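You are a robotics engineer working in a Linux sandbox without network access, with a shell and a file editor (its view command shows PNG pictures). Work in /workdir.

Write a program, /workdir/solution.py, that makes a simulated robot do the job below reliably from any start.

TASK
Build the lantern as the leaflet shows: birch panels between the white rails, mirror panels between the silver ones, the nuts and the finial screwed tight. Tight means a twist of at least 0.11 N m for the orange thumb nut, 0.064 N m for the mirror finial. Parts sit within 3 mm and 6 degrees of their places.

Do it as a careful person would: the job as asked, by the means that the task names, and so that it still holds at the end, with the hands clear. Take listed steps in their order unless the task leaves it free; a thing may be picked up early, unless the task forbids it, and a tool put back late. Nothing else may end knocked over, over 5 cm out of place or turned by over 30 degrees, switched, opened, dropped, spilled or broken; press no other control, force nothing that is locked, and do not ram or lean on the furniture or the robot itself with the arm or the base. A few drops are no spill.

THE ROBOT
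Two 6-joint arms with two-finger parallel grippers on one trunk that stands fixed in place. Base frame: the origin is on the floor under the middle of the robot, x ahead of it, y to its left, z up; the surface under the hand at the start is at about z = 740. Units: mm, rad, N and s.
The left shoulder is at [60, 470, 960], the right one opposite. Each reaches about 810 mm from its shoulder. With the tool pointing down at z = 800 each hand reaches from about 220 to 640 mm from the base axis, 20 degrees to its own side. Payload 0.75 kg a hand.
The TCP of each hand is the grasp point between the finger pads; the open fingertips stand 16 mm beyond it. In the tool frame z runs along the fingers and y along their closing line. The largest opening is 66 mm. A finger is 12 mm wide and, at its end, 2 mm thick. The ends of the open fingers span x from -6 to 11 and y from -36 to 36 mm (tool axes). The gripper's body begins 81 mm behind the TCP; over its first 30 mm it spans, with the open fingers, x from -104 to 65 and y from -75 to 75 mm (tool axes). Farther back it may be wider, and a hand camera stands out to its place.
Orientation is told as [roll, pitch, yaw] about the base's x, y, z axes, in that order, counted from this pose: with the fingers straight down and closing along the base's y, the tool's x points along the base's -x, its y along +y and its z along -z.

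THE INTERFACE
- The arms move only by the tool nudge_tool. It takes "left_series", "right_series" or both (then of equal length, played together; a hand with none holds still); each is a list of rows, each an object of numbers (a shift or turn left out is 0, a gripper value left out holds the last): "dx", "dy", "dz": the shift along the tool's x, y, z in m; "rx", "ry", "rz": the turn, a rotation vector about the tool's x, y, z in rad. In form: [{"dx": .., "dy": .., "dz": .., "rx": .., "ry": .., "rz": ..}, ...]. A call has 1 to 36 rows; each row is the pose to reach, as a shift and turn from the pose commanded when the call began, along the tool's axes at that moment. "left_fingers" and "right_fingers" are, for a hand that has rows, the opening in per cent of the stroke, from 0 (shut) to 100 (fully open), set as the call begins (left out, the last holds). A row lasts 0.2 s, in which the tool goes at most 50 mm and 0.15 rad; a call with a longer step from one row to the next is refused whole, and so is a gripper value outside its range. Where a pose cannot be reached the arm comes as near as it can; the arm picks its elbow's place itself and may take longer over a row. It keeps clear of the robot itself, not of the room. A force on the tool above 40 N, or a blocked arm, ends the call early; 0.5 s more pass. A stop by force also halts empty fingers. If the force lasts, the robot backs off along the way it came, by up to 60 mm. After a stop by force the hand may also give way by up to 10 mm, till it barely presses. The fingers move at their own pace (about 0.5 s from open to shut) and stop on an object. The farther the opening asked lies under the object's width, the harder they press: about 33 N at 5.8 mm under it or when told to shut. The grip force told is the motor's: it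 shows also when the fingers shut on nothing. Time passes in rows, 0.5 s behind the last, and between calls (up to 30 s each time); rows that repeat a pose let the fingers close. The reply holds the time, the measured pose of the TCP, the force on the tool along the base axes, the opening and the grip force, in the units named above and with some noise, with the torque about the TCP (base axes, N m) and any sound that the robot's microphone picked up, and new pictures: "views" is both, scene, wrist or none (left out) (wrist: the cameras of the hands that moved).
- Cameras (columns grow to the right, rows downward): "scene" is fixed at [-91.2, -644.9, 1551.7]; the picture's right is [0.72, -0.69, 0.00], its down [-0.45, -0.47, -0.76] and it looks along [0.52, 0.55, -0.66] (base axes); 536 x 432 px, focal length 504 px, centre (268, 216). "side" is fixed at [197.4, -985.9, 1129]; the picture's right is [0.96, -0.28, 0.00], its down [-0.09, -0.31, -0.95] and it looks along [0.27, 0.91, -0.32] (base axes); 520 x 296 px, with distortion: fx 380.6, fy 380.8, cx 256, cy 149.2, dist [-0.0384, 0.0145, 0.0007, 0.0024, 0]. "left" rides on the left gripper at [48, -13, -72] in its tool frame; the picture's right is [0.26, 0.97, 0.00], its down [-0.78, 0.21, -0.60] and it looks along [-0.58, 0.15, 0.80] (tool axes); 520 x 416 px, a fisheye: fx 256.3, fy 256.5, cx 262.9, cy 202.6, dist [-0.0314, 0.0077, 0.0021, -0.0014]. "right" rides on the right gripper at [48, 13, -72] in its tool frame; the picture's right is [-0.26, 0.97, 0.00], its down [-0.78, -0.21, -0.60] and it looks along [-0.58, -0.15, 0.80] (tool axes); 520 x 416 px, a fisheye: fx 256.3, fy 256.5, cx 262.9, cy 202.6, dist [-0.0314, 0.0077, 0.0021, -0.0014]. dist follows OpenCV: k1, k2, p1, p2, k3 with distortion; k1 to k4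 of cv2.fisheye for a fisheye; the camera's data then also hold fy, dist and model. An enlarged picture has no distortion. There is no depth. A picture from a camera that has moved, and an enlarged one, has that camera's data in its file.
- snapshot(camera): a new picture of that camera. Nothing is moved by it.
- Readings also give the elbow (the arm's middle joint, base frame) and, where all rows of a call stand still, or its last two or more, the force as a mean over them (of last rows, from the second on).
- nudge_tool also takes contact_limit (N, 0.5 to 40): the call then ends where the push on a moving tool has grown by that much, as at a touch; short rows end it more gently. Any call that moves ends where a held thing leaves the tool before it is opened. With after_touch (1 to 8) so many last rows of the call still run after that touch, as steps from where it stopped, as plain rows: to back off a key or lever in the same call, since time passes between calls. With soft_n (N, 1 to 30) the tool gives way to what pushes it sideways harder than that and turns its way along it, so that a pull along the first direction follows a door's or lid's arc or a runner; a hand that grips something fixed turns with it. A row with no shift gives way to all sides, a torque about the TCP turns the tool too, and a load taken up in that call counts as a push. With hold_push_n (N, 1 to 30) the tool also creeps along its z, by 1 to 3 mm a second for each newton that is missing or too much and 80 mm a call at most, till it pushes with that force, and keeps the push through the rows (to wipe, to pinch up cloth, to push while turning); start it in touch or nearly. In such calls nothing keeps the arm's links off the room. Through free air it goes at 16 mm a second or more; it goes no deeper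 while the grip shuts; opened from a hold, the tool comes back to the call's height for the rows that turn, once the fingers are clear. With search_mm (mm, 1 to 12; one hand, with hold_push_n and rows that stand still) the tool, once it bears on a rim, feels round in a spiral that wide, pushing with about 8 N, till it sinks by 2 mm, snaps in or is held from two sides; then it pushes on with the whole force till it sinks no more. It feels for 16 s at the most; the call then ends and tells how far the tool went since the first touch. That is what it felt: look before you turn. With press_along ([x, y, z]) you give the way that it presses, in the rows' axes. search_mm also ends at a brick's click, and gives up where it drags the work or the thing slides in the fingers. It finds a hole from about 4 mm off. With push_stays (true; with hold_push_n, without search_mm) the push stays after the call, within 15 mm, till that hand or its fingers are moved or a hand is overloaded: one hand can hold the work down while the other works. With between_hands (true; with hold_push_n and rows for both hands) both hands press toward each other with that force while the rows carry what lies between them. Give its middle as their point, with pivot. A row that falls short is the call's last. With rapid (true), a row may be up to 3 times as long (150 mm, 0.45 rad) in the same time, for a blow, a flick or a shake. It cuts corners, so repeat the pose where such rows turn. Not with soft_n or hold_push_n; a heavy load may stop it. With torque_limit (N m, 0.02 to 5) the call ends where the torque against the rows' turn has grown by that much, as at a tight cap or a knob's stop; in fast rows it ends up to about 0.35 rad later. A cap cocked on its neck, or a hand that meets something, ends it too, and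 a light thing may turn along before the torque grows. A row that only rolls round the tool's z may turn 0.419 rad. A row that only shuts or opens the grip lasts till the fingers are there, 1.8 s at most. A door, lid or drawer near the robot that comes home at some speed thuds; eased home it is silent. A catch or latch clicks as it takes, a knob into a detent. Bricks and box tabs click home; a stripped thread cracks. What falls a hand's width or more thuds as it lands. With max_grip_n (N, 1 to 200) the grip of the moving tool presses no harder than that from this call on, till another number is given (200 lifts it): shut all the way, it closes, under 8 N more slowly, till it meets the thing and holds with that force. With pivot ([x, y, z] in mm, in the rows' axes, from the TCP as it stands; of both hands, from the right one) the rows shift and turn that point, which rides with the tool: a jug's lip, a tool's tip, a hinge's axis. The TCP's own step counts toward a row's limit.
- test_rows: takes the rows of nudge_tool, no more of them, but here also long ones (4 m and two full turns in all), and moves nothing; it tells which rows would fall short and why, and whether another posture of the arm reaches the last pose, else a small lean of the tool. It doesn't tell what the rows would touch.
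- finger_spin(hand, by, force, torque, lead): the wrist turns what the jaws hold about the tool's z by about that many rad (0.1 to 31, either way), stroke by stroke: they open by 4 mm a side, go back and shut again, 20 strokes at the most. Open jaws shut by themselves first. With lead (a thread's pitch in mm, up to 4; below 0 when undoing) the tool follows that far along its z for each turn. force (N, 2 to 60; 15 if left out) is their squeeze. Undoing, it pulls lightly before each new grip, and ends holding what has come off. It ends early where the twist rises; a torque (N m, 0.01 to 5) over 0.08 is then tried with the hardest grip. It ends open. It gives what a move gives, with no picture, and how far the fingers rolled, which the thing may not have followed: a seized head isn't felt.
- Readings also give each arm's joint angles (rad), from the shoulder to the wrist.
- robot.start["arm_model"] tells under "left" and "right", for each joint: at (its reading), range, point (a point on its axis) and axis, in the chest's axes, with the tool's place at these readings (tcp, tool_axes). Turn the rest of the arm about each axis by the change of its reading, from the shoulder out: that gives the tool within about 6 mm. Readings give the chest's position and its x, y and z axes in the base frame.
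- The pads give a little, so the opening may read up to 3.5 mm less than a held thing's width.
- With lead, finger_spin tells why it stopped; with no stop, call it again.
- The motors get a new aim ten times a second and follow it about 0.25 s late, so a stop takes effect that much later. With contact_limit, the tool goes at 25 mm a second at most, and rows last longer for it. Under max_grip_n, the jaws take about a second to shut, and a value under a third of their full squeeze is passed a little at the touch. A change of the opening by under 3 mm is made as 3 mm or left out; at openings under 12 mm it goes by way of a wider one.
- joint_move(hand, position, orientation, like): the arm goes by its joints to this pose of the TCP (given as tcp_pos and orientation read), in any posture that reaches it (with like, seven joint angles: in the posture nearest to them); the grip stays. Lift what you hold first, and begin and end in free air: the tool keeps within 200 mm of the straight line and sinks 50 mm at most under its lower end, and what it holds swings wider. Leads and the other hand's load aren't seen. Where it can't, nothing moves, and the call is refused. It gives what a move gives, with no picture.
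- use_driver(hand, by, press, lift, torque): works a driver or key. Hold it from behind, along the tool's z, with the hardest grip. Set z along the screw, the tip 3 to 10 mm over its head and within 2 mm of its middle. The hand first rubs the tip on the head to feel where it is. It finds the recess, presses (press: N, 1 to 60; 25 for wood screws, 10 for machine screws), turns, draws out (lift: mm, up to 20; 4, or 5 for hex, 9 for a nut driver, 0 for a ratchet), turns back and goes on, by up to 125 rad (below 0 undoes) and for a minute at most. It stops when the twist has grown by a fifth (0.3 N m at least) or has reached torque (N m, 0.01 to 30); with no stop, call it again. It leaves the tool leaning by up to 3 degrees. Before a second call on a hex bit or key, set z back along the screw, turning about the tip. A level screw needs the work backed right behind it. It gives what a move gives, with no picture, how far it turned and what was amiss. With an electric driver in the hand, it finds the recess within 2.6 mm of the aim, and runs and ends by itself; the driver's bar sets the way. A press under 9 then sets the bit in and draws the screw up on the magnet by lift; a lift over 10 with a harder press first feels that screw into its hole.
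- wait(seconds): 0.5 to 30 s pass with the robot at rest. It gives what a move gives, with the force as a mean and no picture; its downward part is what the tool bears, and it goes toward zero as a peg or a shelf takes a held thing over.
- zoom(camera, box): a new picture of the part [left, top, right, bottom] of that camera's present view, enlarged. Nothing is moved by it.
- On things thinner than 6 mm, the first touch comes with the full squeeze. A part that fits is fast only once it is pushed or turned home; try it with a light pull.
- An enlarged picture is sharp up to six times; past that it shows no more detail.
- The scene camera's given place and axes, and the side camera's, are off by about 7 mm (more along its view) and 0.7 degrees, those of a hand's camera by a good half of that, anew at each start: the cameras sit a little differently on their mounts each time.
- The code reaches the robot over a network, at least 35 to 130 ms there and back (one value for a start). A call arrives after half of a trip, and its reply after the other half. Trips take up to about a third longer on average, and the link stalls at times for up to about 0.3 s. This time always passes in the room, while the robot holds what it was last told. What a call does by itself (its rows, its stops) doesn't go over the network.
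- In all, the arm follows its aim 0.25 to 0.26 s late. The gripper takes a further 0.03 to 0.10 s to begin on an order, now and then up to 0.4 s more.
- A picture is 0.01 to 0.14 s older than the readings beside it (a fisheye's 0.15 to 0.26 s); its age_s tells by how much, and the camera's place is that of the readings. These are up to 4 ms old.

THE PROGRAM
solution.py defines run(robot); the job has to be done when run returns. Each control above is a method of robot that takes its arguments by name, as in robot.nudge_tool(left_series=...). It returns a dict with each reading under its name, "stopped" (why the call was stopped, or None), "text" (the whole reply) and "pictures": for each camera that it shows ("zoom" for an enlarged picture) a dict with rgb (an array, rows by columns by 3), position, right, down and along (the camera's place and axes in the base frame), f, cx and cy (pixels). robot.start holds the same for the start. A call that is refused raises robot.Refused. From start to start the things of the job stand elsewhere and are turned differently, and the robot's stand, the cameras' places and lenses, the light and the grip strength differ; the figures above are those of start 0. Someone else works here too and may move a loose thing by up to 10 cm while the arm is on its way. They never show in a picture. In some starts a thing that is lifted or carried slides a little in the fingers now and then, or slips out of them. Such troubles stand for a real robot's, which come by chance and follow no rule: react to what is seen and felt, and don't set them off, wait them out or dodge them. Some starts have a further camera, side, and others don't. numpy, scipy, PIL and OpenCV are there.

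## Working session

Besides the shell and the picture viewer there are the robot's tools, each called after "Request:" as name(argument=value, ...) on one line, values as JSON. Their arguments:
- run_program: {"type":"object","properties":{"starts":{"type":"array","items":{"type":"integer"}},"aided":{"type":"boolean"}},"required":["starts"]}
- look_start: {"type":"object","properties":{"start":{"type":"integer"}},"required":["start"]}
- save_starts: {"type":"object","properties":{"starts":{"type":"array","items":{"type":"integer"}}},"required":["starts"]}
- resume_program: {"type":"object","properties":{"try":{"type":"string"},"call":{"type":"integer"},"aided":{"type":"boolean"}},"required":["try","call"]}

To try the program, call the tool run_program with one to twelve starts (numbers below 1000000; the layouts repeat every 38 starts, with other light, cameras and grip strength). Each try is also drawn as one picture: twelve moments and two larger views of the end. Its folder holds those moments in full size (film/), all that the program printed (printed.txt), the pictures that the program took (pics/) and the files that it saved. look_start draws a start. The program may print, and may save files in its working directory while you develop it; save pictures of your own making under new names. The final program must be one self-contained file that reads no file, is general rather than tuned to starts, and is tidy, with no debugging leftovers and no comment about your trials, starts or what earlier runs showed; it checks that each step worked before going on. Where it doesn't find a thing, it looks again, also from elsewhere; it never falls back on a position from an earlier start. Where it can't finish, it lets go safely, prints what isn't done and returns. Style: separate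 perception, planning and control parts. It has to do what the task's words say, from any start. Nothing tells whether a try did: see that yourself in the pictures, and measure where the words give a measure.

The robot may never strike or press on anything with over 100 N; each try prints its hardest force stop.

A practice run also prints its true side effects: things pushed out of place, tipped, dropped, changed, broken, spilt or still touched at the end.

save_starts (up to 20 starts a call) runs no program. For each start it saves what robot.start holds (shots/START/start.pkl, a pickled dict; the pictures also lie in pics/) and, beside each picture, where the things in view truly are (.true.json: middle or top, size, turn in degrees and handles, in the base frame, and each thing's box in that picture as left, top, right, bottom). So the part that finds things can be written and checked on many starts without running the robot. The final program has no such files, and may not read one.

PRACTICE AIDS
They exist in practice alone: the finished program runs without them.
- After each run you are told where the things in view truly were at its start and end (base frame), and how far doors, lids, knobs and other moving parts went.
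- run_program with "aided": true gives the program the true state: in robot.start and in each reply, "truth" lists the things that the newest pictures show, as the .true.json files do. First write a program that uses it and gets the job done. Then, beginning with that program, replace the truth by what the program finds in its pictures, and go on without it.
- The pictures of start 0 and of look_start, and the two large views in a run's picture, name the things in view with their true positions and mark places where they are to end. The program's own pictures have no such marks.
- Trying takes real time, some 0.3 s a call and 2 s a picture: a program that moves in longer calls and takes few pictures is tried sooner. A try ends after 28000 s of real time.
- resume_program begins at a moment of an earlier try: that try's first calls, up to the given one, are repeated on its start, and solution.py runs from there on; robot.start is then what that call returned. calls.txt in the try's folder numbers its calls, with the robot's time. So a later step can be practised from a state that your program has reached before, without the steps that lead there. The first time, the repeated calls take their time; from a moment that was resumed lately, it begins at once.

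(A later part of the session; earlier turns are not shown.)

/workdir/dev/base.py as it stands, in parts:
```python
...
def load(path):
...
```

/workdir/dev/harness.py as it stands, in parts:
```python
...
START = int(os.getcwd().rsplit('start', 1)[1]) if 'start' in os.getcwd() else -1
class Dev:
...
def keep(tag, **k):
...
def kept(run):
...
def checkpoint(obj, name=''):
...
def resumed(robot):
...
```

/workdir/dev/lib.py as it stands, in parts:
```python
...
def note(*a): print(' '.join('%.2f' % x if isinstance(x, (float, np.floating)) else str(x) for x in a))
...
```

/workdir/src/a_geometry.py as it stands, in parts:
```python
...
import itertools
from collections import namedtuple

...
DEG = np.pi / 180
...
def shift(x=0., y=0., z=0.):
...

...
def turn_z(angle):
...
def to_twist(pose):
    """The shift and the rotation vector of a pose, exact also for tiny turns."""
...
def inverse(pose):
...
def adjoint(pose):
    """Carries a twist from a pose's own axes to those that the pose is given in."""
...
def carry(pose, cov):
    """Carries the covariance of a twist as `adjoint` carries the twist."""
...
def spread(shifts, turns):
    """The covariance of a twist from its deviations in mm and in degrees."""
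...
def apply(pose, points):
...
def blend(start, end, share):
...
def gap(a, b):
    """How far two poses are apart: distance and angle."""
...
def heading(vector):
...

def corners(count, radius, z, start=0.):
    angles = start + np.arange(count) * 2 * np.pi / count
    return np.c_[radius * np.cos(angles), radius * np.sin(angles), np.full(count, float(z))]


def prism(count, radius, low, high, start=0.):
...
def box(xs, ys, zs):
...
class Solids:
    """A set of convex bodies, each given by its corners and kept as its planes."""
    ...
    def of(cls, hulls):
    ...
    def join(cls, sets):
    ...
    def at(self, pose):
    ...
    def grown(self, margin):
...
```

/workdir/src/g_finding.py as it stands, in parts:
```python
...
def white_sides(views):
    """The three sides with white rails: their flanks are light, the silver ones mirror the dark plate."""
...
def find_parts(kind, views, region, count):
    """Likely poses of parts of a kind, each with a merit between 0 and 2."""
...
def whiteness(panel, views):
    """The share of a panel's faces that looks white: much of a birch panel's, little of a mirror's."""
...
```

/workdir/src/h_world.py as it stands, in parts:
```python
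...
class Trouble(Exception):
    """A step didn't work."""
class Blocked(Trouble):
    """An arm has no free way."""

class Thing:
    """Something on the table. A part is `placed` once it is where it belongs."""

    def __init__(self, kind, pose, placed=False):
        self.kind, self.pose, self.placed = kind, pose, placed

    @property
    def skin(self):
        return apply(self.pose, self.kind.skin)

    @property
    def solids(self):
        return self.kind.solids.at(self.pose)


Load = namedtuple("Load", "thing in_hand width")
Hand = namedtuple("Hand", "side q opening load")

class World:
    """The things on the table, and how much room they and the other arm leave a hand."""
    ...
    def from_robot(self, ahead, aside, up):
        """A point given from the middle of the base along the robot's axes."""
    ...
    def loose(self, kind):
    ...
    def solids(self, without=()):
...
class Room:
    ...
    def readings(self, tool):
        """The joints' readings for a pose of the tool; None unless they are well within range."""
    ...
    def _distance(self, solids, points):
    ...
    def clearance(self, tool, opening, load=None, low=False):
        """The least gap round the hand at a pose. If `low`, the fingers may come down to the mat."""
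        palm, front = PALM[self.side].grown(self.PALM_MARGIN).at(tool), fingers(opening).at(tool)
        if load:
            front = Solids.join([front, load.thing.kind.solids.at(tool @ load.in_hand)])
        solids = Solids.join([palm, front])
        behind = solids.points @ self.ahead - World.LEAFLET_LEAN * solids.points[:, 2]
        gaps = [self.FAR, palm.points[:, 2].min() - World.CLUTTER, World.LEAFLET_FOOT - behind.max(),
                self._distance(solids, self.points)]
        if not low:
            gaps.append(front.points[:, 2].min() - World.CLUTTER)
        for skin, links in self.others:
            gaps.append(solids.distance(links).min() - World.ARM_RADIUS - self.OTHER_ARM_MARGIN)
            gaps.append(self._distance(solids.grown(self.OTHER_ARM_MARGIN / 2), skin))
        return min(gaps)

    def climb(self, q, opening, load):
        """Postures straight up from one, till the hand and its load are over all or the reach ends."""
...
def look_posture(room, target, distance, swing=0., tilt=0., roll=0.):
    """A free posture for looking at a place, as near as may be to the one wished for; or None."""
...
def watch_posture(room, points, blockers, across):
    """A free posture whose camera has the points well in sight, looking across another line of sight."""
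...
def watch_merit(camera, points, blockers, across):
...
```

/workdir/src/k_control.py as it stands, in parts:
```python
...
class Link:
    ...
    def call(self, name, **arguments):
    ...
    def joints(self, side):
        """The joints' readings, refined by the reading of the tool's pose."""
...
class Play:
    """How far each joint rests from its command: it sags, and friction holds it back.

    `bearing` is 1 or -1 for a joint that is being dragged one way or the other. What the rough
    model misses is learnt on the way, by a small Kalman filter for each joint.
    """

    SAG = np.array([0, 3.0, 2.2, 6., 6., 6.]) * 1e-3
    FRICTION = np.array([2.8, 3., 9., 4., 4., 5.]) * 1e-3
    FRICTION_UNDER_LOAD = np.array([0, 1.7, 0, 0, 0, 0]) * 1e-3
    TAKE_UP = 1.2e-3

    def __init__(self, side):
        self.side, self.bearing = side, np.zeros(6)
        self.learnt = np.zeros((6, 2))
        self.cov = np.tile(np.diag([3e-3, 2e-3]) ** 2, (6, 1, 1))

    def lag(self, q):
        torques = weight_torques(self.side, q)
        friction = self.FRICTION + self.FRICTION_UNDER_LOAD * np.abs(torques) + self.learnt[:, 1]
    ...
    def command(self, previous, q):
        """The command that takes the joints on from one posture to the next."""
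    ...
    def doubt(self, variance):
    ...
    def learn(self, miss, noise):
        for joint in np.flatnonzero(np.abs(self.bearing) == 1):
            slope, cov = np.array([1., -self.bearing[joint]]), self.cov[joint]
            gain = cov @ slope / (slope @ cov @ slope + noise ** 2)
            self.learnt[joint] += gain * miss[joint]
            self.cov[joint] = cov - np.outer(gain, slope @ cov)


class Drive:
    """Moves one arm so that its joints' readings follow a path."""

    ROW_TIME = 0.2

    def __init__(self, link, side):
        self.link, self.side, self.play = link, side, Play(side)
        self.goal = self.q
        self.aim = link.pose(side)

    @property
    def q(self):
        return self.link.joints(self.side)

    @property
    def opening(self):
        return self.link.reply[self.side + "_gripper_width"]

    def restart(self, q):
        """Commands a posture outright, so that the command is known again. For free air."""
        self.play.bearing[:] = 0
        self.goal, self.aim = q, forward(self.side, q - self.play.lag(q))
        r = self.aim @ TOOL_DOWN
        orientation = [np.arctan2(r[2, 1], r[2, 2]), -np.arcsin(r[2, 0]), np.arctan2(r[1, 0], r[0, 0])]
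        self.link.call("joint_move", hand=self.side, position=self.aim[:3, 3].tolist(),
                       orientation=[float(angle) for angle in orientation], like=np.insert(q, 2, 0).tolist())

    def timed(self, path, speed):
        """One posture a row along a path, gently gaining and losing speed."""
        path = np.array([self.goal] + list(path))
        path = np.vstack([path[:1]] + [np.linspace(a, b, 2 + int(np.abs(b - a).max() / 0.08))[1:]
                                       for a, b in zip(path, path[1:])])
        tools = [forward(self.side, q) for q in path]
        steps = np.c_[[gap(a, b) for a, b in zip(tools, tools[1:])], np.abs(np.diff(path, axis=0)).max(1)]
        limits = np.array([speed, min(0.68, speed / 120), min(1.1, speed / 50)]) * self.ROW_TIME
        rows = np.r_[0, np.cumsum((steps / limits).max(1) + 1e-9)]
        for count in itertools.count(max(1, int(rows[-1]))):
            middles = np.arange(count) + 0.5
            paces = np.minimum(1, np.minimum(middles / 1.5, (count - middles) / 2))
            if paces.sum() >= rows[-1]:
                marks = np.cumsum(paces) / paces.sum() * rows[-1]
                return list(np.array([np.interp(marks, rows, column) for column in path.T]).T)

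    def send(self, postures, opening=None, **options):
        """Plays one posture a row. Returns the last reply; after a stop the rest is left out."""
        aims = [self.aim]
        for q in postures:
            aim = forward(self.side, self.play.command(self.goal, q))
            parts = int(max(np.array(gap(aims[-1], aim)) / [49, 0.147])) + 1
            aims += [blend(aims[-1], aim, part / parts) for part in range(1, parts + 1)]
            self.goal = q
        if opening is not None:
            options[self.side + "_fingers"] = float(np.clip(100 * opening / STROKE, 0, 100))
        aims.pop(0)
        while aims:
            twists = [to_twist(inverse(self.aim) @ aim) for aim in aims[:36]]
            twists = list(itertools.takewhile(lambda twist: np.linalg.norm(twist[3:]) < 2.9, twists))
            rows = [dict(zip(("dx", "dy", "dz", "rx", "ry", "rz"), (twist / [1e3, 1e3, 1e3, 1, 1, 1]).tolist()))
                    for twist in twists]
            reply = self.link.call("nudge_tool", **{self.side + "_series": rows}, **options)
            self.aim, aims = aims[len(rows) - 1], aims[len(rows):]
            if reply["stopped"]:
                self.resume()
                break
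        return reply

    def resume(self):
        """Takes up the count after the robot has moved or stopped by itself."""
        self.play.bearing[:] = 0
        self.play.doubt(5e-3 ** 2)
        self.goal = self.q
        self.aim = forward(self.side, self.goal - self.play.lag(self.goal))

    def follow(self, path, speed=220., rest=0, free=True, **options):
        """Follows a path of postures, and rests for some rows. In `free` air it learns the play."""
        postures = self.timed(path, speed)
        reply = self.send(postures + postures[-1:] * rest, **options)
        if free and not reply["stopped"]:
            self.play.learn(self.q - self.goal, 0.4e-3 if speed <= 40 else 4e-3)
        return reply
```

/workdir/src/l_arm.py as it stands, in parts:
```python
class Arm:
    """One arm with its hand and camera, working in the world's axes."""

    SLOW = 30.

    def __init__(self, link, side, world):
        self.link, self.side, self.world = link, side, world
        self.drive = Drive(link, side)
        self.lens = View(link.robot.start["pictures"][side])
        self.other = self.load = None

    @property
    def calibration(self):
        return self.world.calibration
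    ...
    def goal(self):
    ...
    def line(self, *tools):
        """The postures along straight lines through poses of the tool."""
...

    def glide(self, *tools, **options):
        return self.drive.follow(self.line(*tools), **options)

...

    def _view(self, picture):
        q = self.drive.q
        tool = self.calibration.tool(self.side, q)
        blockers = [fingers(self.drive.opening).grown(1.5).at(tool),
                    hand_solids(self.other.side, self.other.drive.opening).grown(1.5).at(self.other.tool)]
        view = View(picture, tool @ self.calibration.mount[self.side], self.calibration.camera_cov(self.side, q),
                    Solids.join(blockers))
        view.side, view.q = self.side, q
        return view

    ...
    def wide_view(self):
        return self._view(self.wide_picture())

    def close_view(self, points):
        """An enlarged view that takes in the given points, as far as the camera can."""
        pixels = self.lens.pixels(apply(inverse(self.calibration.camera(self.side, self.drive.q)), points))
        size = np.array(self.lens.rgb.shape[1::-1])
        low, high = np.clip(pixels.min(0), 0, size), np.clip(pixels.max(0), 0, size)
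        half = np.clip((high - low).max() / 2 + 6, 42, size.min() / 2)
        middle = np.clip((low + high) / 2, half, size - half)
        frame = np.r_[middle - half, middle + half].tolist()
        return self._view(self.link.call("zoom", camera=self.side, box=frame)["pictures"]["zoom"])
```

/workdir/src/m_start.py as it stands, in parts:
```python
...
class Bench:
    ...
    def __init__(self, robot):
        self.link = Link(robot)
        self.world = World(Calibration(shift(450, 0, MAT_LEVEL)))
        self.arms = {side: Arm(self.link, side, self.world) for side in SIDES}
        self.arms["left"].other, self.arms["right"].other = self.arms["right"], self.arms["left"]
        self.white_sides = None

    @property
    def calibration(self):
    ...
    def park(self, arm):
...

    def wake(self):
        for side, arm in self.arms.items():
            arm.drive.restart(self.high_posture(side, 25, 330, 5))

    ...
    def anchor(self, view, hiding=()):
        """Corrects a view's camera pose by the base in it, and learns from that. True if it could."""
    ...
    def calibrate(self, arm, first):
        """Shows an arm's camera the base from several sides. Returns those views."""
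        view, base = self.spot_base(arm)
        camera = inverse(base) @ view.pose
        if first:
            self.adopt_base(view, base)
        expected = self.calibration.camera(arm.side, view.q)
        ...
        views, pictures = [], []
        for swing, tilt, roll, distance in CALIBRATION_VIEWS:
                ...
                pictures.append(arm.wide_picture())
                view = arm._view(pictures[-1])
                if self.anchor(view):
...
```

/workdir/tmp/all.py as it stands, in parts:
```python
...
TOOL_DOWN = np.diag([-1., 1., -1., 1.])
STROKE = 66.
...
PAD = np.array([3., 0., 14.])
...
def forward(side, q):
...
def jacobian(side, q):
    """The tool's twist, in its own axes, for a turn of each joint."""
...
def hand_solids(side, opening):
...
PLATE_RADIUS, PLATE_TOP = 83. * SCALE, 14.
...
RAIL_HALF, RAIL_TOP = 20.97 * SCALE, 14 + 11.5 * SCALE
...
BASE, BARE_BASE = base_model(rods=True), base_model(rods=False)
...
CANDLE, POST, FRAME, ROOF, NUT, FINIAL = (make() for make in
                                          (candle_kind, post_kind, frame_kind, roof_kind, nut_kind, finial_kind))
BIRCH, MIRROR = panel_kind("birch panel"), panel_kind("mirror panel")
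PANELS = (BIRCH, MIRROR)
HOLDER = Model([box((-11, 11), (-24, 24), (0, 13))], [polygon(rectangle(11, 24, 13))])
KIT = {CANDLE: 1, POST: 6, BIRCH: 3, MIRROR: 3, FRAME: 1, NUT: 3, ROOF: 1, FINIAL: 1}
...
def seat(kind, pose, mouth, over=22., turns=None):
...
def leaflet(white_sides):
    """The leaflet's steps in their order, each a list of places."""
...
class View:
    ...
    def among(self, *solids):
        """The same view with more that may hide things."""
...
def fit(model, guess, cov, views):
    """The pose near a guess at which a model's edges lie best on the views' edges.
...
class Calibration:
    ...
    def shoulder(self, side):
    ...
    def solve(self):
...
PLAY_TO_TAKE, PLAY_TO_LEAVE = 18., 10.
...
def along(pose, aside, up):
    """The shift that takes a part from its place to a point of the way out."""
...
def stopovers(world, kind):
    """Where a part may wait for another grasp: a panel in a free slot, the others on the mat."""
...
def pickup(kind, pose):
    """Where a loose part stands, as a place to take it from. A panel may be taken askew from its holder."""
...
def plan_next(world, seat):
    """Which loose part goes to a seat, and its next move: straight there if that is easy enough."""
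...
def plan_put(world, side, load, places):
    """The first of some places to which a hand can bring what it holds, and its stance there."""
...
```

```bash
cd /workdir && python3 - <<'EOF'
p='/workdir/src/k_control.py'; s=open(p).read()
s=s.replace('''    `bearing` is 1 or -1 for a joint that is being dragged one way or the other. What the rough
    model misses is learnt on the way, by a small Kalman filter for each joint.
''','''    `bearing` is 1 or -1 for a joint that is being dragged one way or the other. What the rough
    model misses is learnt on the way, by a small Kalman filter for each of the three big joints.
''')
s=s.replace('''    TAKE_UP = 1.2e-3
''','''    JERK = np.array([0.7, 0.7, 2.5]) * 1e-3
    TAKE_UP = 1.2e-3
''')
s=s.replace('''np.flatnonzero(np.abs(self.bearing) == 1):''','''np.flatnonzero(np.abs(self.bearing[:3]) == 1):''')
s=s.replace('''(slope @ cov @ slope + noise ** 2)''','''(slope @ cov @ slope + noise ** 2 + self.JERK[joint] ** 2)''')
i=s.index('class Drive:')
s=s[:i]+'''class Drive:
    """Moves one arm so that its joints' readings follow a path.

    The robot takes steps from its last command, so that command is kept count of. After a stop it
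    is only guessed, and the drive isn't `sure` till it is restarted.
    """

    ROW_TIME = 0.2

    def __init__(self, link, side):
        self.link, self.side, self.play = link, side, Play(side)
        self.goal = self.command = self.q
        self.sure = False

    @property
    def q(self):
        return self.link.joints(self.side)

    @property
    def opening(self):
        return self.link.reply[self.side + "_gripper_width"]

    def _rest_at(self, q):
        self.play.bearing[:] = 0
        self.goal, self.command = q, q - self.play.lag(q)

    def restart(self, q):
        """Commands a posture outright. For free air."""
        self._rest_at(q)
        aim = forward(self.side, self.command)
        r = aim @ TOOL_DOWN
        orientation = [np.arctan2(r[2, 1], r[2, 2]), -np.arcsin(r[2, 0]), np.arctan2(r[1, 0], r[0, 0])]
        reply = self.link.call("joint_move", hand=self.side, position=aim[:3, 3].tolist(),
                               orientation=[float(angle) for angle in orientation], like=np.insert(q, 2, 0).tolist())
        self.sure = not reply["stopped"]

    def resume(self):
        """Takes up the count after the robot has moved or stopped by itself."""
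        self.play.doubt(5e-3 ** 2)
        self._rest_at(self.q)
        self.sure = False

    def timed(self, path, speed):
        """One posture a row along a path, gently gaining and losing speed."""
        path = np.array([self.goal] + list(path))
        path = np.vstack([path[:1]] + [np.linspace(a, b, 2 + int(np.abs(b - a).max() / 0.08))[1:]
                                       for a, b in zip(path, path[1:])])
        tools = [forward(self.side, q) for q in path]
        steps = np.c_[[gap(a, b) for a, b in zip(tools, tools[1:])], np.abs(np.diff(path, axis=0)).max(1)]
        limits = np.array([speed, min(0.68, speed / 120), min(1.1, speed / 50)]) * self.ROW_TIME
        rows = np.r_[0, np.cumsum((steps / limits).max(1) + 1e-9)]
        for count in itertools.count(max(1, int(rows[-1]))):
            middles = np.arange(count) + 0.5
            paces = np.minimum(1, np.minimum(middles / 1.5, (count - middles) / 2))
            if paces.sum() >= rows[-1]:
                marks = np.cumsum(paces) / paces.sum() * rows[-1]
                return list(np.array([np.interp(marks, rows, column) for column in path.T]).T)

    def _nudge(self, twists, opening=None, **options):
        rows = [dict(zip(("dx", "dy", "dz", "rx", "ry", "rz"), (twist / [1e3, 1e3, 1e3, 1, 1, 1]).tolist()))
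                for twist in twists]
        if opening is not None:
            options[self.side + "_fingers"] = float(np.clip(100 * opening / STROKE, 0, 100))
        reply = self.link.call("nudge_tool", **{self.side + "_series": rows}, **options)
        if reply["stopped"]:
            self.resume()
        return reply

    def send(self, postures, **options):
        """Plays one posture a row. Returns the last reply; after a stop the rest is left out."""
        aims = [forward(self.side, self.command)]
        for q in postures:
            self.command, self.goal = self.play.command(self.goal, q), q
            aim = forward(self.side, self.command)
            parts = int(max(np.array(gap(aims[-1], aim)) / [49, 0.147])) + 1
            aims += [blend(aims[-1], aim, part / parts) for part in range(1, parts + 1)]
        while True:
            twists = [to_twist(inverse(aims[0]) @ aim) for aim in aims[1:37]]
            twists = list(itertools.takewhile(lambda twist: np.linalg.norm(twist[3:]) < 2.9, twists))
            reply, aims = self._nudge(twists, **options), aims[len(twists):]
            if reply["stopped"] or len(aims) == 1:
                return reply

    def follow(self, path, speed=220., rest=0, free=True, **options):
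        """Follows a path of postures, and rests for some rows. In `free` air it learns the play."""
        postures = self.timed(path, speed)
        reply = self.send(postures + postures[-1:] * rest, **options)
        if free and not reply["stopped"]:
            self.play.learn(self.q - self.goal, 0. if speed <= 40 else 4e-3)
        return reply

    def work_fingers(self, opening, **options):
        return self._nudge([np.zeros(6)], opening, **options)

    def settle(self):
        """Makes the big joints' readings their goal and leaves their command as it is. For free air."""
        q = self.q
        self.play.learnt[:3, 0] += (q - self.command - self.play.lag(q))[:3]
        self.goal = np.r_[q[:3], self.goal[3:]]

    def relax(self):
        """Takes any push off, by commanding the posture that the arm is in."""
        self.play.bearing[:] = 0
        self.goal = self.q
        return self.send([self.goal])
'''
open(p,'w').write(s)

p='/workdir/src/l_arm.py'; s=open(p).read()
i=s.index('    def glide('); j=s.index('    def _view(')
s=s[:i]+'''    def _check(self, reply):
        """Raises what went wrong in a move, if anything did."""
        if self.load and self.drive.opening < max(1., self.load.width - 4.5):
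            lost, self.load = self.load.thing, None
            lost.pose = self.tool
            raise Lost(lost, "the %s slipped out of the fingers" % lost.kind.name)
        if reply["stopped"]:
            raise Trouble("the %s arm was stopped: %s" % (self.side, reply["stopped"]))

    def glide(self, *tools, **options):
        """Goes along straight lines through poses of the tool."""
        self._check(self.drive.follow(self.line(*tools), **options))

    def travel(self, q, opening=None, **options):
        """Goes to a posture by a free way."""
        widest = max(self.drive.opening, opening or 0)
        route = self.room().route(self.drive.goal, q, widest, self.load)
        if route is None:
            raise Blocked("no free way for the %s arm" % self.side)
        self._check(self.drive.follow(route, opening=opening, **options))
        off = np.abs(self.drive.q - q).max()
        note("travel", self.side, len(route), off * 1e3, self.drive.sure)
        if off > 0.04 or not self.drive.sure:
            self.drive.restart(q)

    def steer(self, point, target, free=True, speed=25.):
        """Takes a point of the hand a short way from free air to a target; returns what is left of the way.

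        The wrist's joints move in jerks, so this is done with the three big joints alone.
        """
        self.drive.settle()
        q = self.drive.q
        for _ in range(3):
            tool = self.calibration.tool(self.side, q)
            slopes = tool[:3, :3] @ (adjoint(shift(*-point)) @ jacobian(self.side, q))[:3, :3]
            q[:3] += np.linalg.solve(slopes, target - apply(tool, point))
        self._check(self.drive.follow([np.r_[q[:3], self.drive.goal[3:]]], speed=speed, free=free))
        note("steer", self.side, apply(self.tool, point) - target, (self.drive.q - self.drive.goal) * 1e3)
        return target - apply(self.tool, point)

    def aim(self, point, target, tolerance, tries=4):
        """Steers till a point of the hand is at its target; its height may be off by twice the tolerance."""
        for _ in range(tries):
            if np.linalg.norm(self.steer(point, target) * [1, 1, 0.5]) < tolerance:
                break

    def grip(self, force=200.):
        self.drive.work_fingers(0., max_grip_n=force)

    def let_go(self, opening):
        self.load = None
        self.drive.work_fingers(opening)

'''+s[j:]
s=s.replace('''    SLOW = 30.

''','')
s=s.replace('''    @property
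    def hand(self):''','''    @property
    def held(self):
        """The pose of what the hand holds."""
        return self.tool @ self.load.in_hand

    def holding(self, pose):
        """The tool's pose at which what the hand holds is at a pose."""
        return pose @ inverse(self.load.in_hand)

    @property
    def hand(self):''')
s=s.replace('''        return self._view(self.link.call("zoom", camera=self.side, box=frame)["pictures"]["zoom"])''','''        return self.view_of(self.link.call("zoom", camera=self.side, box=frame)["pictures"]["zoom"])''').replace('def _view(','def view_of(').replace('self._view(','self.view_of(')
open(p,'w').write(s)
p='/workdir/src/m_start.py'; s=open(p).read().replace('arm._view(','arm.view_of(')
open(p,'w').write(s)
p='/workdir/src/h_world.py'; s=open(p).read()
s=s.replace('''class Thing:''','''class Lost(Trouble):
    """A part isn't where it was thought to be."""

    def __init__(self, thing, text):
        super().__init__(text)
        self.thing = thing


class Thing:''')
s=s.replace('''        for skin, links in self.others:
            gaps.append(solids.distance(links).min() - World.ARM_RADIUS - self.OTHER_ARM_MARGIN)
            gaps.append(self._distance(solids.grown(self.OTHER_ARM_MARGIN / 2), skin))
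        return min(gaps)
''','''        return min(gaps + self._gaps_to_others(solids))

    def _gaps_to_others(self, solids):
        return [gap_ for skin, links in self.others for gap_ in
                (solids.distance(links).min() - World.ARM_RADIUS - self.OTHER_ARM_MARGIN,
                 self._distance(solids.grown(self.OTHER_ARM_MARGIN / 2), skin))]

    def crowded(self, tool):
        """Whether the other arm would be too near with the hand at a pose."""
        return min(self._gaps_to_others(hand_solids(self.side, STROKE).at(tool))) < 15
''')
open(p,'w').write(s)
EOF
cat >> src/g_finding.py <<'EOF'


def find_things(views, region, wanted, known):
    """The parts that stand in a region, as pairs of kind and pose: at most the wanted numbers.

    They are taken by their merit, and none may run into another or into the known solids.
    """
    counts = Counter()
    for kind, count in wanted.items():
        counts[BIRCH if kind in PANELS else kind] += count
    found = [(merit, kind, pose) for kind, count in counts.items() for merit, pose in find_parts(kind, views, region, count)]
    things, left = [], Counter(wanted)
    for merit, kind, pose in sorted(found, key=lambda entry: -entry[0]):
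        if kind in PANELS and whiteness(pose, views) < 0.6:
            kind = MIRROR
        pose = levelled(pose, 0.)
        note("found", kind.name, merit, pose[:2, 3], left[kind], known.distance(apply(pose, kind.skin)).min())
        if merit > 0.95 and left[kind] > 0 and known.distance(apply(pose, kind.skin)).min() > -1:
            things.append((kind, pose))
            known = Solids.join([known, Solids.of([apply(pose, kind.skin)])])
            left[kind] -= 1
    return things


def fit_seen(kind, guess, cov, view):
    """Fits a part as one camera sees it: the camera's own error goes into the part's pose."""
    exact = copy.copy(view)
    exact.cov = spread(0.05, 0.02)
    return fit(kind, guess, cov + carry(inverse(guess) @ view.pose, view.cov), [exact])
EOF
python3 - <<'EOF'
p='/workdir/src/a_geometry.py'; s=open(p).read()
s=s.replace('from collections import namedtuple','from collections import Counter, namedtuple')
s=s.replace('''def corners(count''','''def levelled(pose, height=None):
    """A pose set upright, and at another height if one is given."""
    return shift(*pose[:2, 3], pose[2, 3] if height is None else height) @ turn_z(heading(pose[:2, 0]))


def corners(count''')
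open(p,'w').write(s)
EOF
cat > src/n_look.py <<'EOF'


# ======================================================================
# The job: looking for parts and at them
# ======================================================================

class Lookout(Bench):
    """Finds the parts, and measures them on the mat, in the hand and in their places."""

    SURVEY = {"right": ((-110, -30), (-110, -200), (-110, -380), (90, -380), (90, -200), (90, -30)),
              "left": ((-110, 30), (-110, 200), (-110, 350), (90, 350), (90, 200), (90, 30))}
    MAT = box((-190, 170), (-470, 410), (0,))

    def missing(self):
        things = self.world.things + [arm.load.thing for arm in self.arms.values() if arm.load]
        return Counter(KIT) - Counter(thing.kind for thing in things)

    def look_over(self, arm, spots, distance, swing=0.):
        views = []
        for spot in spots:
            q = look_posture(arm.room(alone=True), spot, distance, swing, -5 * DEG)
            if q is not None:
                self.go(arm, q, opening=STROKE, rest=1)
                views.append(arm.wide_view().among(self.world.solids()))
        return views

    def take_stock(self, views, region):
        """Adds what is missing to the known things, as far as the views show it in a region."""
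        keep("stock", views=views, region=region, wanted=self.missing(), root=self.calibration.root, truth=Dev.truth)
        for kind, pose in find_things(views, region, self.missing(), self.world.solids()):
            self.world.things.append(Thing(kind, pose))
            if kind in PANELS:
                self.world.things.append(Thing(HOLDER, pose, placed=True))
        note("missing", {kind.name: count for kind, count in self.missing().items()})

    def survey(self, views=()):
        """Looks over the whole mat, again from elsewhere while something is missing."""
        views = list(views)
        for distance, swing, offset in ((340, 0, 0), (270, 25, 45), (290, -25, -45)):
            for side, arm in self.arms.items():
                spots = [self.world.from_robot(ahead + offset / 2, aside + offset, 0) for ahead, aside in self.SURVEY[side]]
                views += self.look_over(arm, spots, distance, swing * DEG)
            self.take_stock(views[-16:], apply(shift(*-self.calibration.root[:3, 3]) @ self.calibration.root, self.MAT))
            if not self.missing():
                break

    def search(self, place):
        """Looks for what is missing: round a place first, then everywhere."""
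        arm = min(self.arms.values(), key=lambda arm: np.linalg.norm(place - self.calibration.shoulder(arm.side)))
        spots = corners(4, 80., 0.) + [*place[:2], 0]
        self.take_stock(self.look_over(arm, spots, 280.), box((-140, 140), (-140, 140), (0,)) + place)
        if self.missing():
            self.survey()

    def check_on(self, arm, thing):
        """Measures a loose part with the camera of the hand that is about to take it."""
        kind = thing.kind
        view = arm.close_view(apply(thing.pose, kind.skin * [1.1, 1.1, 1])).among(self.world.solids([thing]))
        turn = 2.5 / kind.radius / DEG if kind.folds else 0.01
        result = fit_seen(kind, thing.pose, spread((2.5, 2.5, 0.5), (0.2, 0.2, turn)), view)
        note("seen", kind.name, result.match, result.count, tw(inverse(thing.pose) @ result.pose))
        keep("seen", views=[view], kind=kind, pose=result.pose, guess=thing.pose)
        if result.match < 0.5 or result.count < 20:
            raise Lost(thing, "the %s isn't where it was" % kind.name)
        thing.pose = levelled(result.pose)

    def anchored_view(self, arm, points, hiding):
        """An enlarged view of some points, with its camera's pose taken from a view of the base."""
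        whole = arm.close_view(prism(6, PLATE_RADIUS, PLATE_TOP, RAIL_TOP))
        self.anchor(whole, hiding)
        view = arm.close_view(points)
        view.blockers = view.blockers.at(whole.pose @ inverse(view.pose))
        view.pose, view.cov = whole.pose, whole.cov
        return view.among(self.world.solids())

    def _refit_load(self, arm, views, slide, turn):
        kind = arm.load.thing.kind
        cov = carry(inverse(arm.load.in_hand) @ shift(*PAD), spread(slide, turn))
        result = fit(kind, arm.held, cov, views)
        note("held", kind.name, len(views), result.match, result.count, result.pose[:3, 3] - arm.held[:3, 3], tw(inverse(arm.held) @ result.pose)[3:], np.sqrt(np.diag(result.cov))[:3])
        keep("held", views=views, kind=kind, pose=result.pose, guess=arm.held, cov=cov)
        if result.match < 0.5 or result.count < 15:
            return False
        arm.load = arm.load._replace(in_hand=inverse(arm.tool) @ result.pose)
        return True

    def check_load(self, arm):
        """Measures how a part sits in the hand, with that hand's camera."""
        view = arm.close_view(apply(arm.held, arm.load.thing.kind.skin * [1.2, 1.2, 1])).among(self.world.solids())
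        view.cov = spread(0.1, 0.05)
        if not any(self._refit_load(arm, [view], (slide, 0.6, slide), (2, turn, 1.5)) for slide, turn in ((2, 3), (6, 12))):
            raise Trouble("the %s can't be made out in the hand" % arm.load.thing.kind.name)

    def check_aim(self, arm):
        """Measures where a held part is over the base, with both cameras."""
        kind = arm.load.thing.kind
        points, hiding = apply(arm.held, kind.skin * [1.2, 1.2, 1]), [kind.solids.at(arm.held).grown(2)]
        views = [self.anchored_view(looker, points, hiding) for looker in (arm, arm.other)]
        if not self._refit_load(arm, views, 1.2, 1.5):
            self.check_load(arm)

    def check_place(self, kind, pose):
        """Measures a part that has been put in a place. Returns its pose, or None if it isn't about there."""
        points = apply(pose, kind.skin * [1.2, 1.2, 1.1])
        views = [self.anchored_view(arm, points, [kind.solids.at(pose).grown(2)]) for arm in self.arms.values()]
        result = fit(kind, pose, spread((1, 1, 3), (1.5, 1.5, 1.5 if kind.folds else 0.01)), views)
        note("placed", kind.name, result.match, result.count, tw(inverse(pose) @ result.pose), np.sqrt(np.diag(result.cov))[:3])
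        keep("placed", views=views, kind=kind, pose=result.pose, guess=pose)
        return result.pose if result.match > 0.45 else None
EOF
cat > src/o_build.py <<'EOF'


# ======================================================================
# The job: taking parts and putting them in their places
# ======================================================================

class Builder(Lookout):
    """Works through the leaflet."""

    TRIES = 8
    HOVER, PROBE, CAUGHT = 4., 4.5, 1.2
    PECKS = ((0, 0), (0, 0), (1, 0), (-1, 0), (0, 1), (0, -1))

    def __init__(self, robot):
        super().__init__(robot)
        self.todo = []

    def prepare(self):
        self.wake()
        views = []
        for side in ("right", "left"):
            views += self.calibrate(self.arms[side], first=not views)
            self.park(self.arms[side])
        steps = leaflet(white_sides(views))
        self.todo = [seat for step in steps for seat in
                     sorted(step, key=lambda seat: -seat.pose[:3, 3] @ self.world.from_robot(1, 0, 0))]
        self.survey(views[::4])

    def build(self):
        while self.todo:
            self.fill(self.todo[0])
            self.todo.pop(0)

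    def fill(self, seat):
        """Brings a part to its seat, trying again after what goes wrong."""
        for _ in range(self.TRIES):
            checkpoint(self, seat.kind.name)
            try:
                if self.advance(seat):
                    return
            except Trouble as trouble:
                note("TROUBLE", trouble)
                self.recover(trouble)
        raise Trouble("the %s could not be put in its place" % seat.kind.name)

    def recover(self, trouble):
        for arm in self.arms.values():
            self.back_out(arm)
        if isinstance(trouble, Lost):
            if trouble.thing in self.world.things:
                self.world.things.remove(trouble.thing)
            self.search(trouble.thing.pose[:3, 3])

    def back_out(self, arm):
        """Takes a hand straight up from wherever it is."""
        arm.drive.relax()
        arm.drive.follow(arm.room(alone=True).climb(arm.drive.goal, arm.drive.opening, arm.load), speed=60., free=False)

    def advance(self, seat):
        """One move toward filling a seat. True if it is filled."""
        arm = next((arm for arm in self.arms.values() if arm.load), None)
        if arm:
            places = [seat] + stopovers(self.world, seat.kind)
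        else:
            if not self.world.loose(seat.kind):
                self.survey()
            move = plan_next(self.world, seat)
            note("PLAN", seat.kind.name, move.take.side, move.cost, np.arccos(-move.take.tool[2, 2]) / DEG, move.place is seat, move.place.pose[:3, 3])
            arm, places = self.take(move), [move.place]
        thing = arm.load.thing
        place = self.put(arm, places)
        thing.placed = place is seat
        return thing.placed

    def take(self, move):
        """Picks a part up. Returns the arm that holds it."""
        thing, arm, width = move.thing, self.arms[move.take.side], move.take.grasp.width
        planned, rise = thing.pose, pickup(thing.kind, thing.pose).way[-1][1]
        above = shift(z=min(rise, 50)) @ move.take.tool
        self.go(arm, arm.readings(above), [move.take.tool], opening=STROKE, rest=1)
        self.check_on(arm, thing)
        tool = thing.pose @ inverse(planned) @ move.take.tool
        if gap(tool, move.take.tool)[0] > 8:
            raise Trouble("the %s has moved" % thing.kind.name)
        arm.drive.work_fingers(min(STROKE, width + PLAY_TO_TAKE))
        arm.glide(shift(z=min(rise, 50) - 8) @ tool, shift(z=5) @ tool, speed=45.)
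        arm.aim(PAD, apply(tool, PAD), 0.8, tries=3)
        in_hand = inverse(tool) @ thing.pose
        arm.grip()
        note("gripped", arm.drive.opening, tw(inverse(tool) @ arm.tool), self.link.reply[arm.side + "_finger_force"])
        if not max(1., width - 4.5) < arm.drive.opening < width + 3:
            arm.let_go(min(STROKE, width + PLAY_TO_TAKE))
            raise Lost(thing, "the fingers missed the %s" % thing.kind.name)
        self.world.things.remove(thing)
        arm.load = Load(thing, in_hand, width)
        arm.glide(shift(z=rise) @ tool, speed=45., free=False)
        return arm

    def put(self, arm, places):
        """Puts what a hand holds at the first of some places that it can reach. Returns that place."""
        thing = arm.load.thing
        for _ in range(3):
            place, put = plan_put(self.world, arm.side, arm.load, places)
            way = [along(put.pose, *step) @ put.pose for step in reversed(place.way)]
            tools = [arm.holding(pose) for pose in way + [put.pose]]
            if place.mouth:
                self.watch(arm, place, tools)
            self.go(arm, arm.readings(tools[0]), tools, rest=1)
            self.check_load(arm)
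            if gap(arm.holding(put.pose), put.tool)[0] < 5:
                break
        if place.mouth:
            self.watch(arm, place, tools)
            self.engage(arm, place, put.pose, way)
        self.lower(arm, put.pose)
        thing.pose = levelled(arm.held, 0.) if place.mouth is None else put.pose
        self.release(arm, place)
        if place.mouth:
            seen = self.check_place(thing.kind, put.pose)
        self.world.things.append(thing)
        return place

    def watch(self, arm, place, tools):
        """Sets the other arm's camera where it sees a part meet its place."""
        watcher, kind = arm.other, place.kind
        hands = [Hand(arm.side, arm.readings(tool), STROKE, arm.load) for tool in tools]
        room = self.world.room(watcher.side, hands + [arm.hand])
        meeting = shift(z=place.mouth - place.pose[2, 3] + self.HOVER)
        points = apply(meeting @ tools[-1] @ arm.load.in_hand, kind.skin[kind.skin[:, 2] < 12])
        blockers = Solids.join([self.world.solids(), hand_solids(arm.side, arm.load.width).at(meeting @ tools[-1])])
        sight = points.mean(0) - (meeting @ tools[-1] @ self.calibration.mount[arm.side])[:3, 3]
        sight /= np.linalg.norm(sight)
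        best = watch_posture(room, points, blockers, sight)
        if best is None:
            return
        camera = watcher.tool @ self.calibration.mount[watcher.side]
        ray = apply(inverse(camera), points.mean(0))
        stays = (room.clearance(watcher.tool, STROKE) > 15 and ray[1] < 0.25 * ray[2] and np.hypot(*ray[:2]) < 0.6 * ray[2]
                 and watch_merit(camera, points, blockers, sight) > best[0] - 0.3)
        note("watch", best[0], stays)
        if not stays:
            try:
                watcher.travel(best[1], opening=STROKE)
            except Blocked:
                self.park(watcher)

    def engage(self, arm, place, pose, way):
        """Brings a held part down its way till its place has caught it."""
        for here, there in zip(way, way[1:]):
            arm.glide(arm.holding(here), arm.holding(there), speed=60.)
            arm.aim(arm.load.in_hand[:3, 3], there[:3, 3], 1., tries=2)
        hover = levelled(pose, place.mouth + self.HOVER + 2)
        for offset in self.PECKS:
            arm.glide(arm.holding(hover), speed=40., rest=1)
            self.check_aim(arm)
            if gap(arm.held, hover)[1] > 1 * DEG:
                arm.glide(arm.holding(hover), speed=40.)
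            tip, target = arm.load.in_hand[:3, 3], apply(pose, (*offset, 0))[:2]
            arm.aim(tip, np.r_[target, place.mouth + self.HOVER], 0.6)
            arm.steer(tip, np.r_[target, place.mouth - self.PROBE], free=False)
            note("PECK", place.kind.name, offset, arm.held[:3, 3] - [*pose[:2, 3], place.mouth], tw(inverse(pose) @ arm.held)[3:])
            if arm.held[2, 3] < place.mouth - self.CAUGHT:
                return
        raise Trouble("the %s doesn't go into its place" % place.kind.name)

    def lower(self, arm, pose):
        """Lowers a held part, stage by stage, till it is pressed lightly on its seat."""
        end = pose[2, 3] - 3
        while True:
            height = max(end, arm.held[2, 3] - 28)
            arm.glide(arm.holding(levelled(pose, height)), speed=35., free=False)
            note("lower", height, arm.held[:3, 3] - pose[:3, 3], tw(inverse(pose) @ arm.held)[3:], self.link.reply[arm.side + "_force"])
            if height == end or arm.held[2, 3] > height + 8:
                return

    def release(self, arm, place):
        arm.drive.relax()
        arm.let_go(min(STROKE, arm.load.width + PLAY_TO_LEAVE))
        arm.glide(shift(z=min(45., place.way[-1][1] + 15)) @ arm.goal, speed=50., rest=1)
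        arm.drive.work_fingers(STROKE)
EOF
python3 - <<'EOF'
p='/workdir/src/m_start.py'; s=open(p).read()
s=s.replace('''    def wake(self):''','''    def go(self, arm, q, then=(), **options):
        """Takes an arm to a posture. The other gives way if it bars that, or the tool's poses after it."""
        room = arm.room()
        if any(room.crowded(tool) for tool in (self.calibration.tool(arm.side, q), *then)):
            self.park(arm.other)
        try:
            arm.travel(q, **options)
        except Blocked:
            self.park(arm.other)
            arm.travel(q, **options)

    def wake(self):''').replace('''        self.white_sides = None
''','')
open(p,'w').write(s)
EOF
cat >> dev/harness.py <<'EOF'
def tw(p): return to_twist(p) / [1, 1, 1, DEG, DEG, DEG]
EOF
cat > dev/e9.py <<'EOF'
def main(robot):
    b = resumed(robot)
    if b is None: b = Builder(robot); b.prepare()
    stop = {0: BIRCH}.get(START, POST)
    n = 0
    while b.todo and n < 3:
        b.fill(b.todo[0]); b.todo.pop(0); n += 1
    checkpoint(b, 'end')
EOF
./build.sh e9; cat > tmp/s1.py <<'EOF'
exec(open('/workdir/dev/lib.py').read())
for s in (0,5):
    K=kept('/workdir/runs/007_start%d'%s); V=[e['view'] for e in K if e['tag']=='survey']+K[0]['views'][::4]; R=K[0]['root']
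    reg=box((-190,170),(-470,410),(0,))@R[:3,:3].T; t0=time.time()
    T=find_things(V,reg,Counter(KIT),BASE.solids); print(Counter(k.name for k,p in T),time.time()-t0)
EOF
python3 tmp/s1.py | grep -v "^found"
```

```text
Counter({'post': 6, 'nut': 3, 'birch panel': 3, 'mirror panel': 3, 'roof': 1, 'frame': 1, 'finial': 1}) 10.773764848709106
Counter({'post': 6, 'nut': 3, 'birch panel': 3, 'mirror panel': 3, 'candle': 1, 'roof': 1, 'frame': 1, 'finial': 1}) 12.764010667800903
```

Request:
run_program(starts=[0,3,9,1], aided=true)

```text
start 0: the program ran to its end; ended at 241 s after 171 calls; force stops 0; side effects: none; picture: runs/011_start0/film.png
truly, at the start (base frame, mm): battery candle middle [299.0, -51.0, 787.0], turned 45.0 degrees; silver post middle [315.0, 135.0, 797.0], turned -90.0 degrees; birch panel middle [470.0, 145.0, 797.0], turned -90.0 degrees; silver post middle [315.0, 215.0, 797.0], turned -90.0 degrees; mirror panel middle [555.0, 185.0, 797.0], turned -90.0 degrees; silver post middle [315.0, 295.0, 797.0], turned -90.0 degrees; birch panel middle [470.0, 235.0, 797.0], turned -90.0 degrees; silver post middle [375.0, 175.0, 797.0], turned -90.0 degrees; mirror panel middle [555.0, 275.0, 797.0], turned -90.0 degrees; silver post middle [375.0, 255.0, 797.0], turned -90.0 degrees; birch panel middle [470.0, 325.0, 797.0], turned -90.0 degrees; silver post middle [375.0, 335.0, 797.0], turned -90.0 degrees; mirror panel middle [555.0, 365.0, 797.0], turned -90.0 degrees; top frame middle [461.0, -408.0, 754.0], turned 102.0 degrees; lantern roof middle [504.0, -227.0, 774.0], turned -132.0 degrees; orange thumb nut middle [315.0, -255.0, 760.0], turned -90.0 degrees
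truly, at the end (base frame, mm): battery candle middle [441.0, -14.0, 803.0], turned 16.0 degrees; silver post middle [497.0, -46.0, 813.0], turned -109.0 degrees; birch panel middle [470.0, 145.0, 797.0], turned -90.0 degrees; silver post middle [315.0, 215.0, 797.0], turned -90.0 degrees; mirror panel middle [555.0, 185.0, 797.0], turned -90.0 degrees; silver post middle [315.0, 295.0, 797.0], turned -90.0 degrees; birch panel middle [470.0, 235.0, 797.0], turned -90.0 degrees; silver post middle [497.0, 18.0, 813.0], turned -135.0 degrees; mirror panel middle [555.0, 275.0, 797.0], turned -90.0 degrees; silver post middle [375.0, 255.0, 797.0], turned -90.0 degrees; birch panel middle [470.0, 325.0, 797.0], turned -90.0 degrees; silver post middle [375.0, 335.0, 797.0], turned -90.0 degrees; mirror panel middle [555.0, 365.0, 797.0], turned -90.0 degrees; top frame middle [461.0, -408.0, 754.0], turned 102.0 degrees; lantern roof middle [504.0, -227.0, 774.0], turned -132.0 degrees; orange thumb nut middle [315.0, -255.0, 760.0], turned -90.0 degrees

start 3: the program ran to its end; ended at 242 s after 172 calls; force stops 0; side effects: none; picture: runs/011_start3/film.png
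truly, at the start (base frame, mm): battery candle middle [290.0, 61.0, 787.0], turned 87.0 degrees; silver post middle [315.0, 285.0, 797.0], turned -90.0 degrees; birch panel middle [470.0, 295.0, 797.0], turned -90.0 degrees; silver post middle [315.0, 365.0, 797.0], turned -90.0 degrees; mirror panel middle [555.0, 335.0, 797.0], turned -90.0 degrees; silver post middle [315.0, 445.0, 797.0], turned -90.0 degrees; birch panel middle [470.0, 385.0, 797.0], turned -90.0 degrees; silver post middle [375.0, 325.0, 797.0], turned -90.0 degrees; mirror panel middle [555.0, 425.0, 797.0], turned -90.0 degrees; silver post middle [375.0, 405.0, 797.0], turned -90.0 degrees; birch panel middle [470.0, 475.0, 797.0], turned -90.0 degrees; silver post middle [375.0, 485.0, 797.0], turned -90.0 degrees; mirror panel middle [555.0, 515.0, 797.0], turned -90.0 degrees; top frame middle [447.0, -302.0, 754.0], turned 131.0 degrees; lantern roof middle [453.0, -14.0, 774.0], turned -7.0 degrees; orange thumb nut middle [315.0, -105.0, 760.0], turned -90.0 degrees
truly, at the end (base frame, mm): battery candle middle [442.0, 135.0, 803.0], turned 86.0 degrees; silver post middle [315.0, 285.0, 797.0], turned -90.0 degrees; birch panel middle [470.0, 295.0, 797.0], turned -90.0 degrees; silver post middle [315.0, 365.0, 797.0], turned -90.0 degrees; mirror panel middle [555.0, 335.0, 797.0], turned -90.0 degrees; silver post middle [315.0, 445.0, 797.0], turned -90.0 degrees; birch panel middle [470.0, 385.0, 797.0], turned -90.0 degrees; silver post middle [497.0, 102.0, 813.0], turned -161.0 degrees; mirror panel middle [555.0, 425.0, 797.0], turned -90.0 degrees; silver post middle [497.0, 167.0, 813.0], turned -143.0 degrees; birch panel middle [470.0, 475.0, 797.0], turned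 -90.0 degrees; silver post middle [375.0, 485.0, 797.0], turned -90.0 degrees; mirror panel middle [555.0, 515.0, 797.0], turned -90.0 degrees; top frame middle [447.0, -302.0, 754.0], turned 131.0 degrees; lantern roof middle [453.0, -14.0, 774.0], turned -7.0 degrees; orange thumb nut middle [315.0, -105.0, 760.0], turned -90.0 degrees

start 9: the program ran to its end; ended at 254 s after 189 calls; force stops 0; side effects: none; picture: runs/011_start9/film.png
truly, at the start (base frame, mm): battery candle middle [336.0, -138.0, 787.0], turned -45.0 degrees; silver post middle [265.0, 185.0, 797.0], turned -90.0 degrees; birch panel middle [420.0, 195.0, 797.0], turned -90.0 degrees; silver post middle [265.0, 265.0, 797.0], turned -90.0 degrees; mirror panel middle [505.0, 235.0, 797.0], turned -90.0 degrees; silver post middle [265.0, 345.0, 797.0], turned -90.0 degrees; birch panel middle [420.0, 285.0, 797.0], turned -90.0 degrees; silver post middle [325.0, 225.0, 797.0], turned -90.0 degrees; mirror panel middle [505.0, 325.0, 797.0], turned -90.0 degrees; silver post middle [325.0, 305.0, 797.0], turned -90.0 degrees; birch panel middle [420.0, 375.0, 797.0], turned -90.0 degrees; silver post middle [325.0, 385.0, 797.0], turned -90.0 degrees; mirror panel middle [505.0, 415.0, 797.0], turned -90.0 degrees; top frame middle [455.0, -286.0, 754.0], turned -90.0 degrees; lantern roof middle [450.0, -130.0, 774.0], turned -90.0 degrees; orange thumb nut middle [283.0, -208.0, 760.0], turned -66.0 degrees
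truly, at the end (base frame, mm): battery candle middle [391.0, 34.0, 803.0], turned -31.0 degrees; silver post middle [447.0, 2.0, 813.0], turned -139.0 degrees; birch panel middle [420.0, 195.0, 797.0], turned -90.0 degrees; silver post middle [265.0, 265.0, 797.0], turned -90.0 degrees; mirror panel middle [505.0, 235.0, 797.0], turned -90.0 degrees; silver post middle [265.0, 345.0, 797.0], turned -90.0 degrees; birch panel middle [420.0, 285.0, 797.0], turned -90.0 degrees; silver post middle [448.0, 66.0, 813.0], turned -91.0 degrees; mirror panel middle [505.0, 325.0, 797.0], turned -90.0 degrees; silver post middle [325.0, 305.0, 797.0], turned -90.0 degrees; birch panel middle [420.0, 375.0, 797.0], turned -90.0 degrees; silver post middle [325.0, 385.0, 797.0], turned -90.0 degrees; mirror panel middle [505.0, 415.0, 797.0], turned -90.0 degrees; top frame middle [455.0, -286.0, 754.0], turned -90.0 degrees; lantern roof middle [450.0, -130.0, 774.0], turned -90.0 degrees; orange thumb nut middle [283.0, -208.0, 760.0], turned -66.0 degrees

start 1: the program ran to its end; ended at 405 s after 273 calls; force stops 0; side effects: none; picture: runs/011_start1/film.png
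truly, at the start (base frame, mm): battery candle middle [574.0, -39.0, 787.0], turned -161.0 degrees; silver post middle [315.0, 85.0, 797.0], turned -90.0 degrees; birch panel middle [470.0, 95.0, 797.0], turned -90.0 degrees; silver post middle [315.0, 165.0, 797.0], turned -90.0 degrees; mirror panel middle [555.0, 135.0, 797.0], turned -90.0 degrees; silver post middle [315.0, 245.0, 797.0], turned -90.0 degrees; birch panel middle [470.0, 185.0, 797.0], turned -90.0 degrees; silver post middle [375.0, 125.0, 797.0], turned -90.0 degrees; mirror panel middle [555.0, 225.0, 797.0], turned -90.0 degrees; silver post middle [375.0, 205.0, 797.0], turned -90.0 degrees; birch panel middle [470.0, 275.0, 797.0], turned -90.0 degrees; silver post middle [375.0, 285.0, 797.0], turned -90.0 degrees; mirror panel middle [555.0, 315.0, 797.0], turned -90.0 degrees; top frame middle [498.0, -470.0, 754.0], turned 15.0 degrees; lantern roof middle [478.0, -236.0, 774.0], turned -170.0 degrees; orange thumb nut middle [315.0, -305.0, 760.0], turned -90.0 degrees
truly, at the end (base frame, mm): battery candle middle [440.0, -64.0, 803.0], turned -25.0 degrees; silver post middle [496.0, -32.0, 813.0], turned -109.0 degrees; birch panel middle [470.0, 95.0, 797.0], turned -90.0 degrees; silver post middle [497.0, -96.0, 813.0], turned -100.0 degrees; mirror panel middle [555.0, 135.0, 797.0], turned -90.0 degrees; silver post middle [315.0, 245.0, 797.0], turned -90.0 degrees; birch panel middle [470.0, 185.0, 797.0], turned -90.0 degrees; silver post middle [375.0, 125.0, 797.0], turned -90.0 degrees; mirror panel middle [555.0, 225.0, 797.0], turned -90.0 degrees; silver post middle [375.0, 205.0, 797.0], turned -90.0 degrees; birch panel middle [470.0, 275.0, 797.0], turned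 -90.0 degrees; silver post middle [375.0, 285.0, 797.0], turned -90.0 degrees; mirror panel middle [555.0, 315.0, 797.0], turned -90.0 degrees; top frame middle [498.0, -470.0, 754.0], turned 15.0 degrees; lantern roof middle [478.0, -236.0, 774.0], turned -170.0 degrees; orange thumb nut middle [315.0, -305.0, 760.0], turned -90.0 degrees
```

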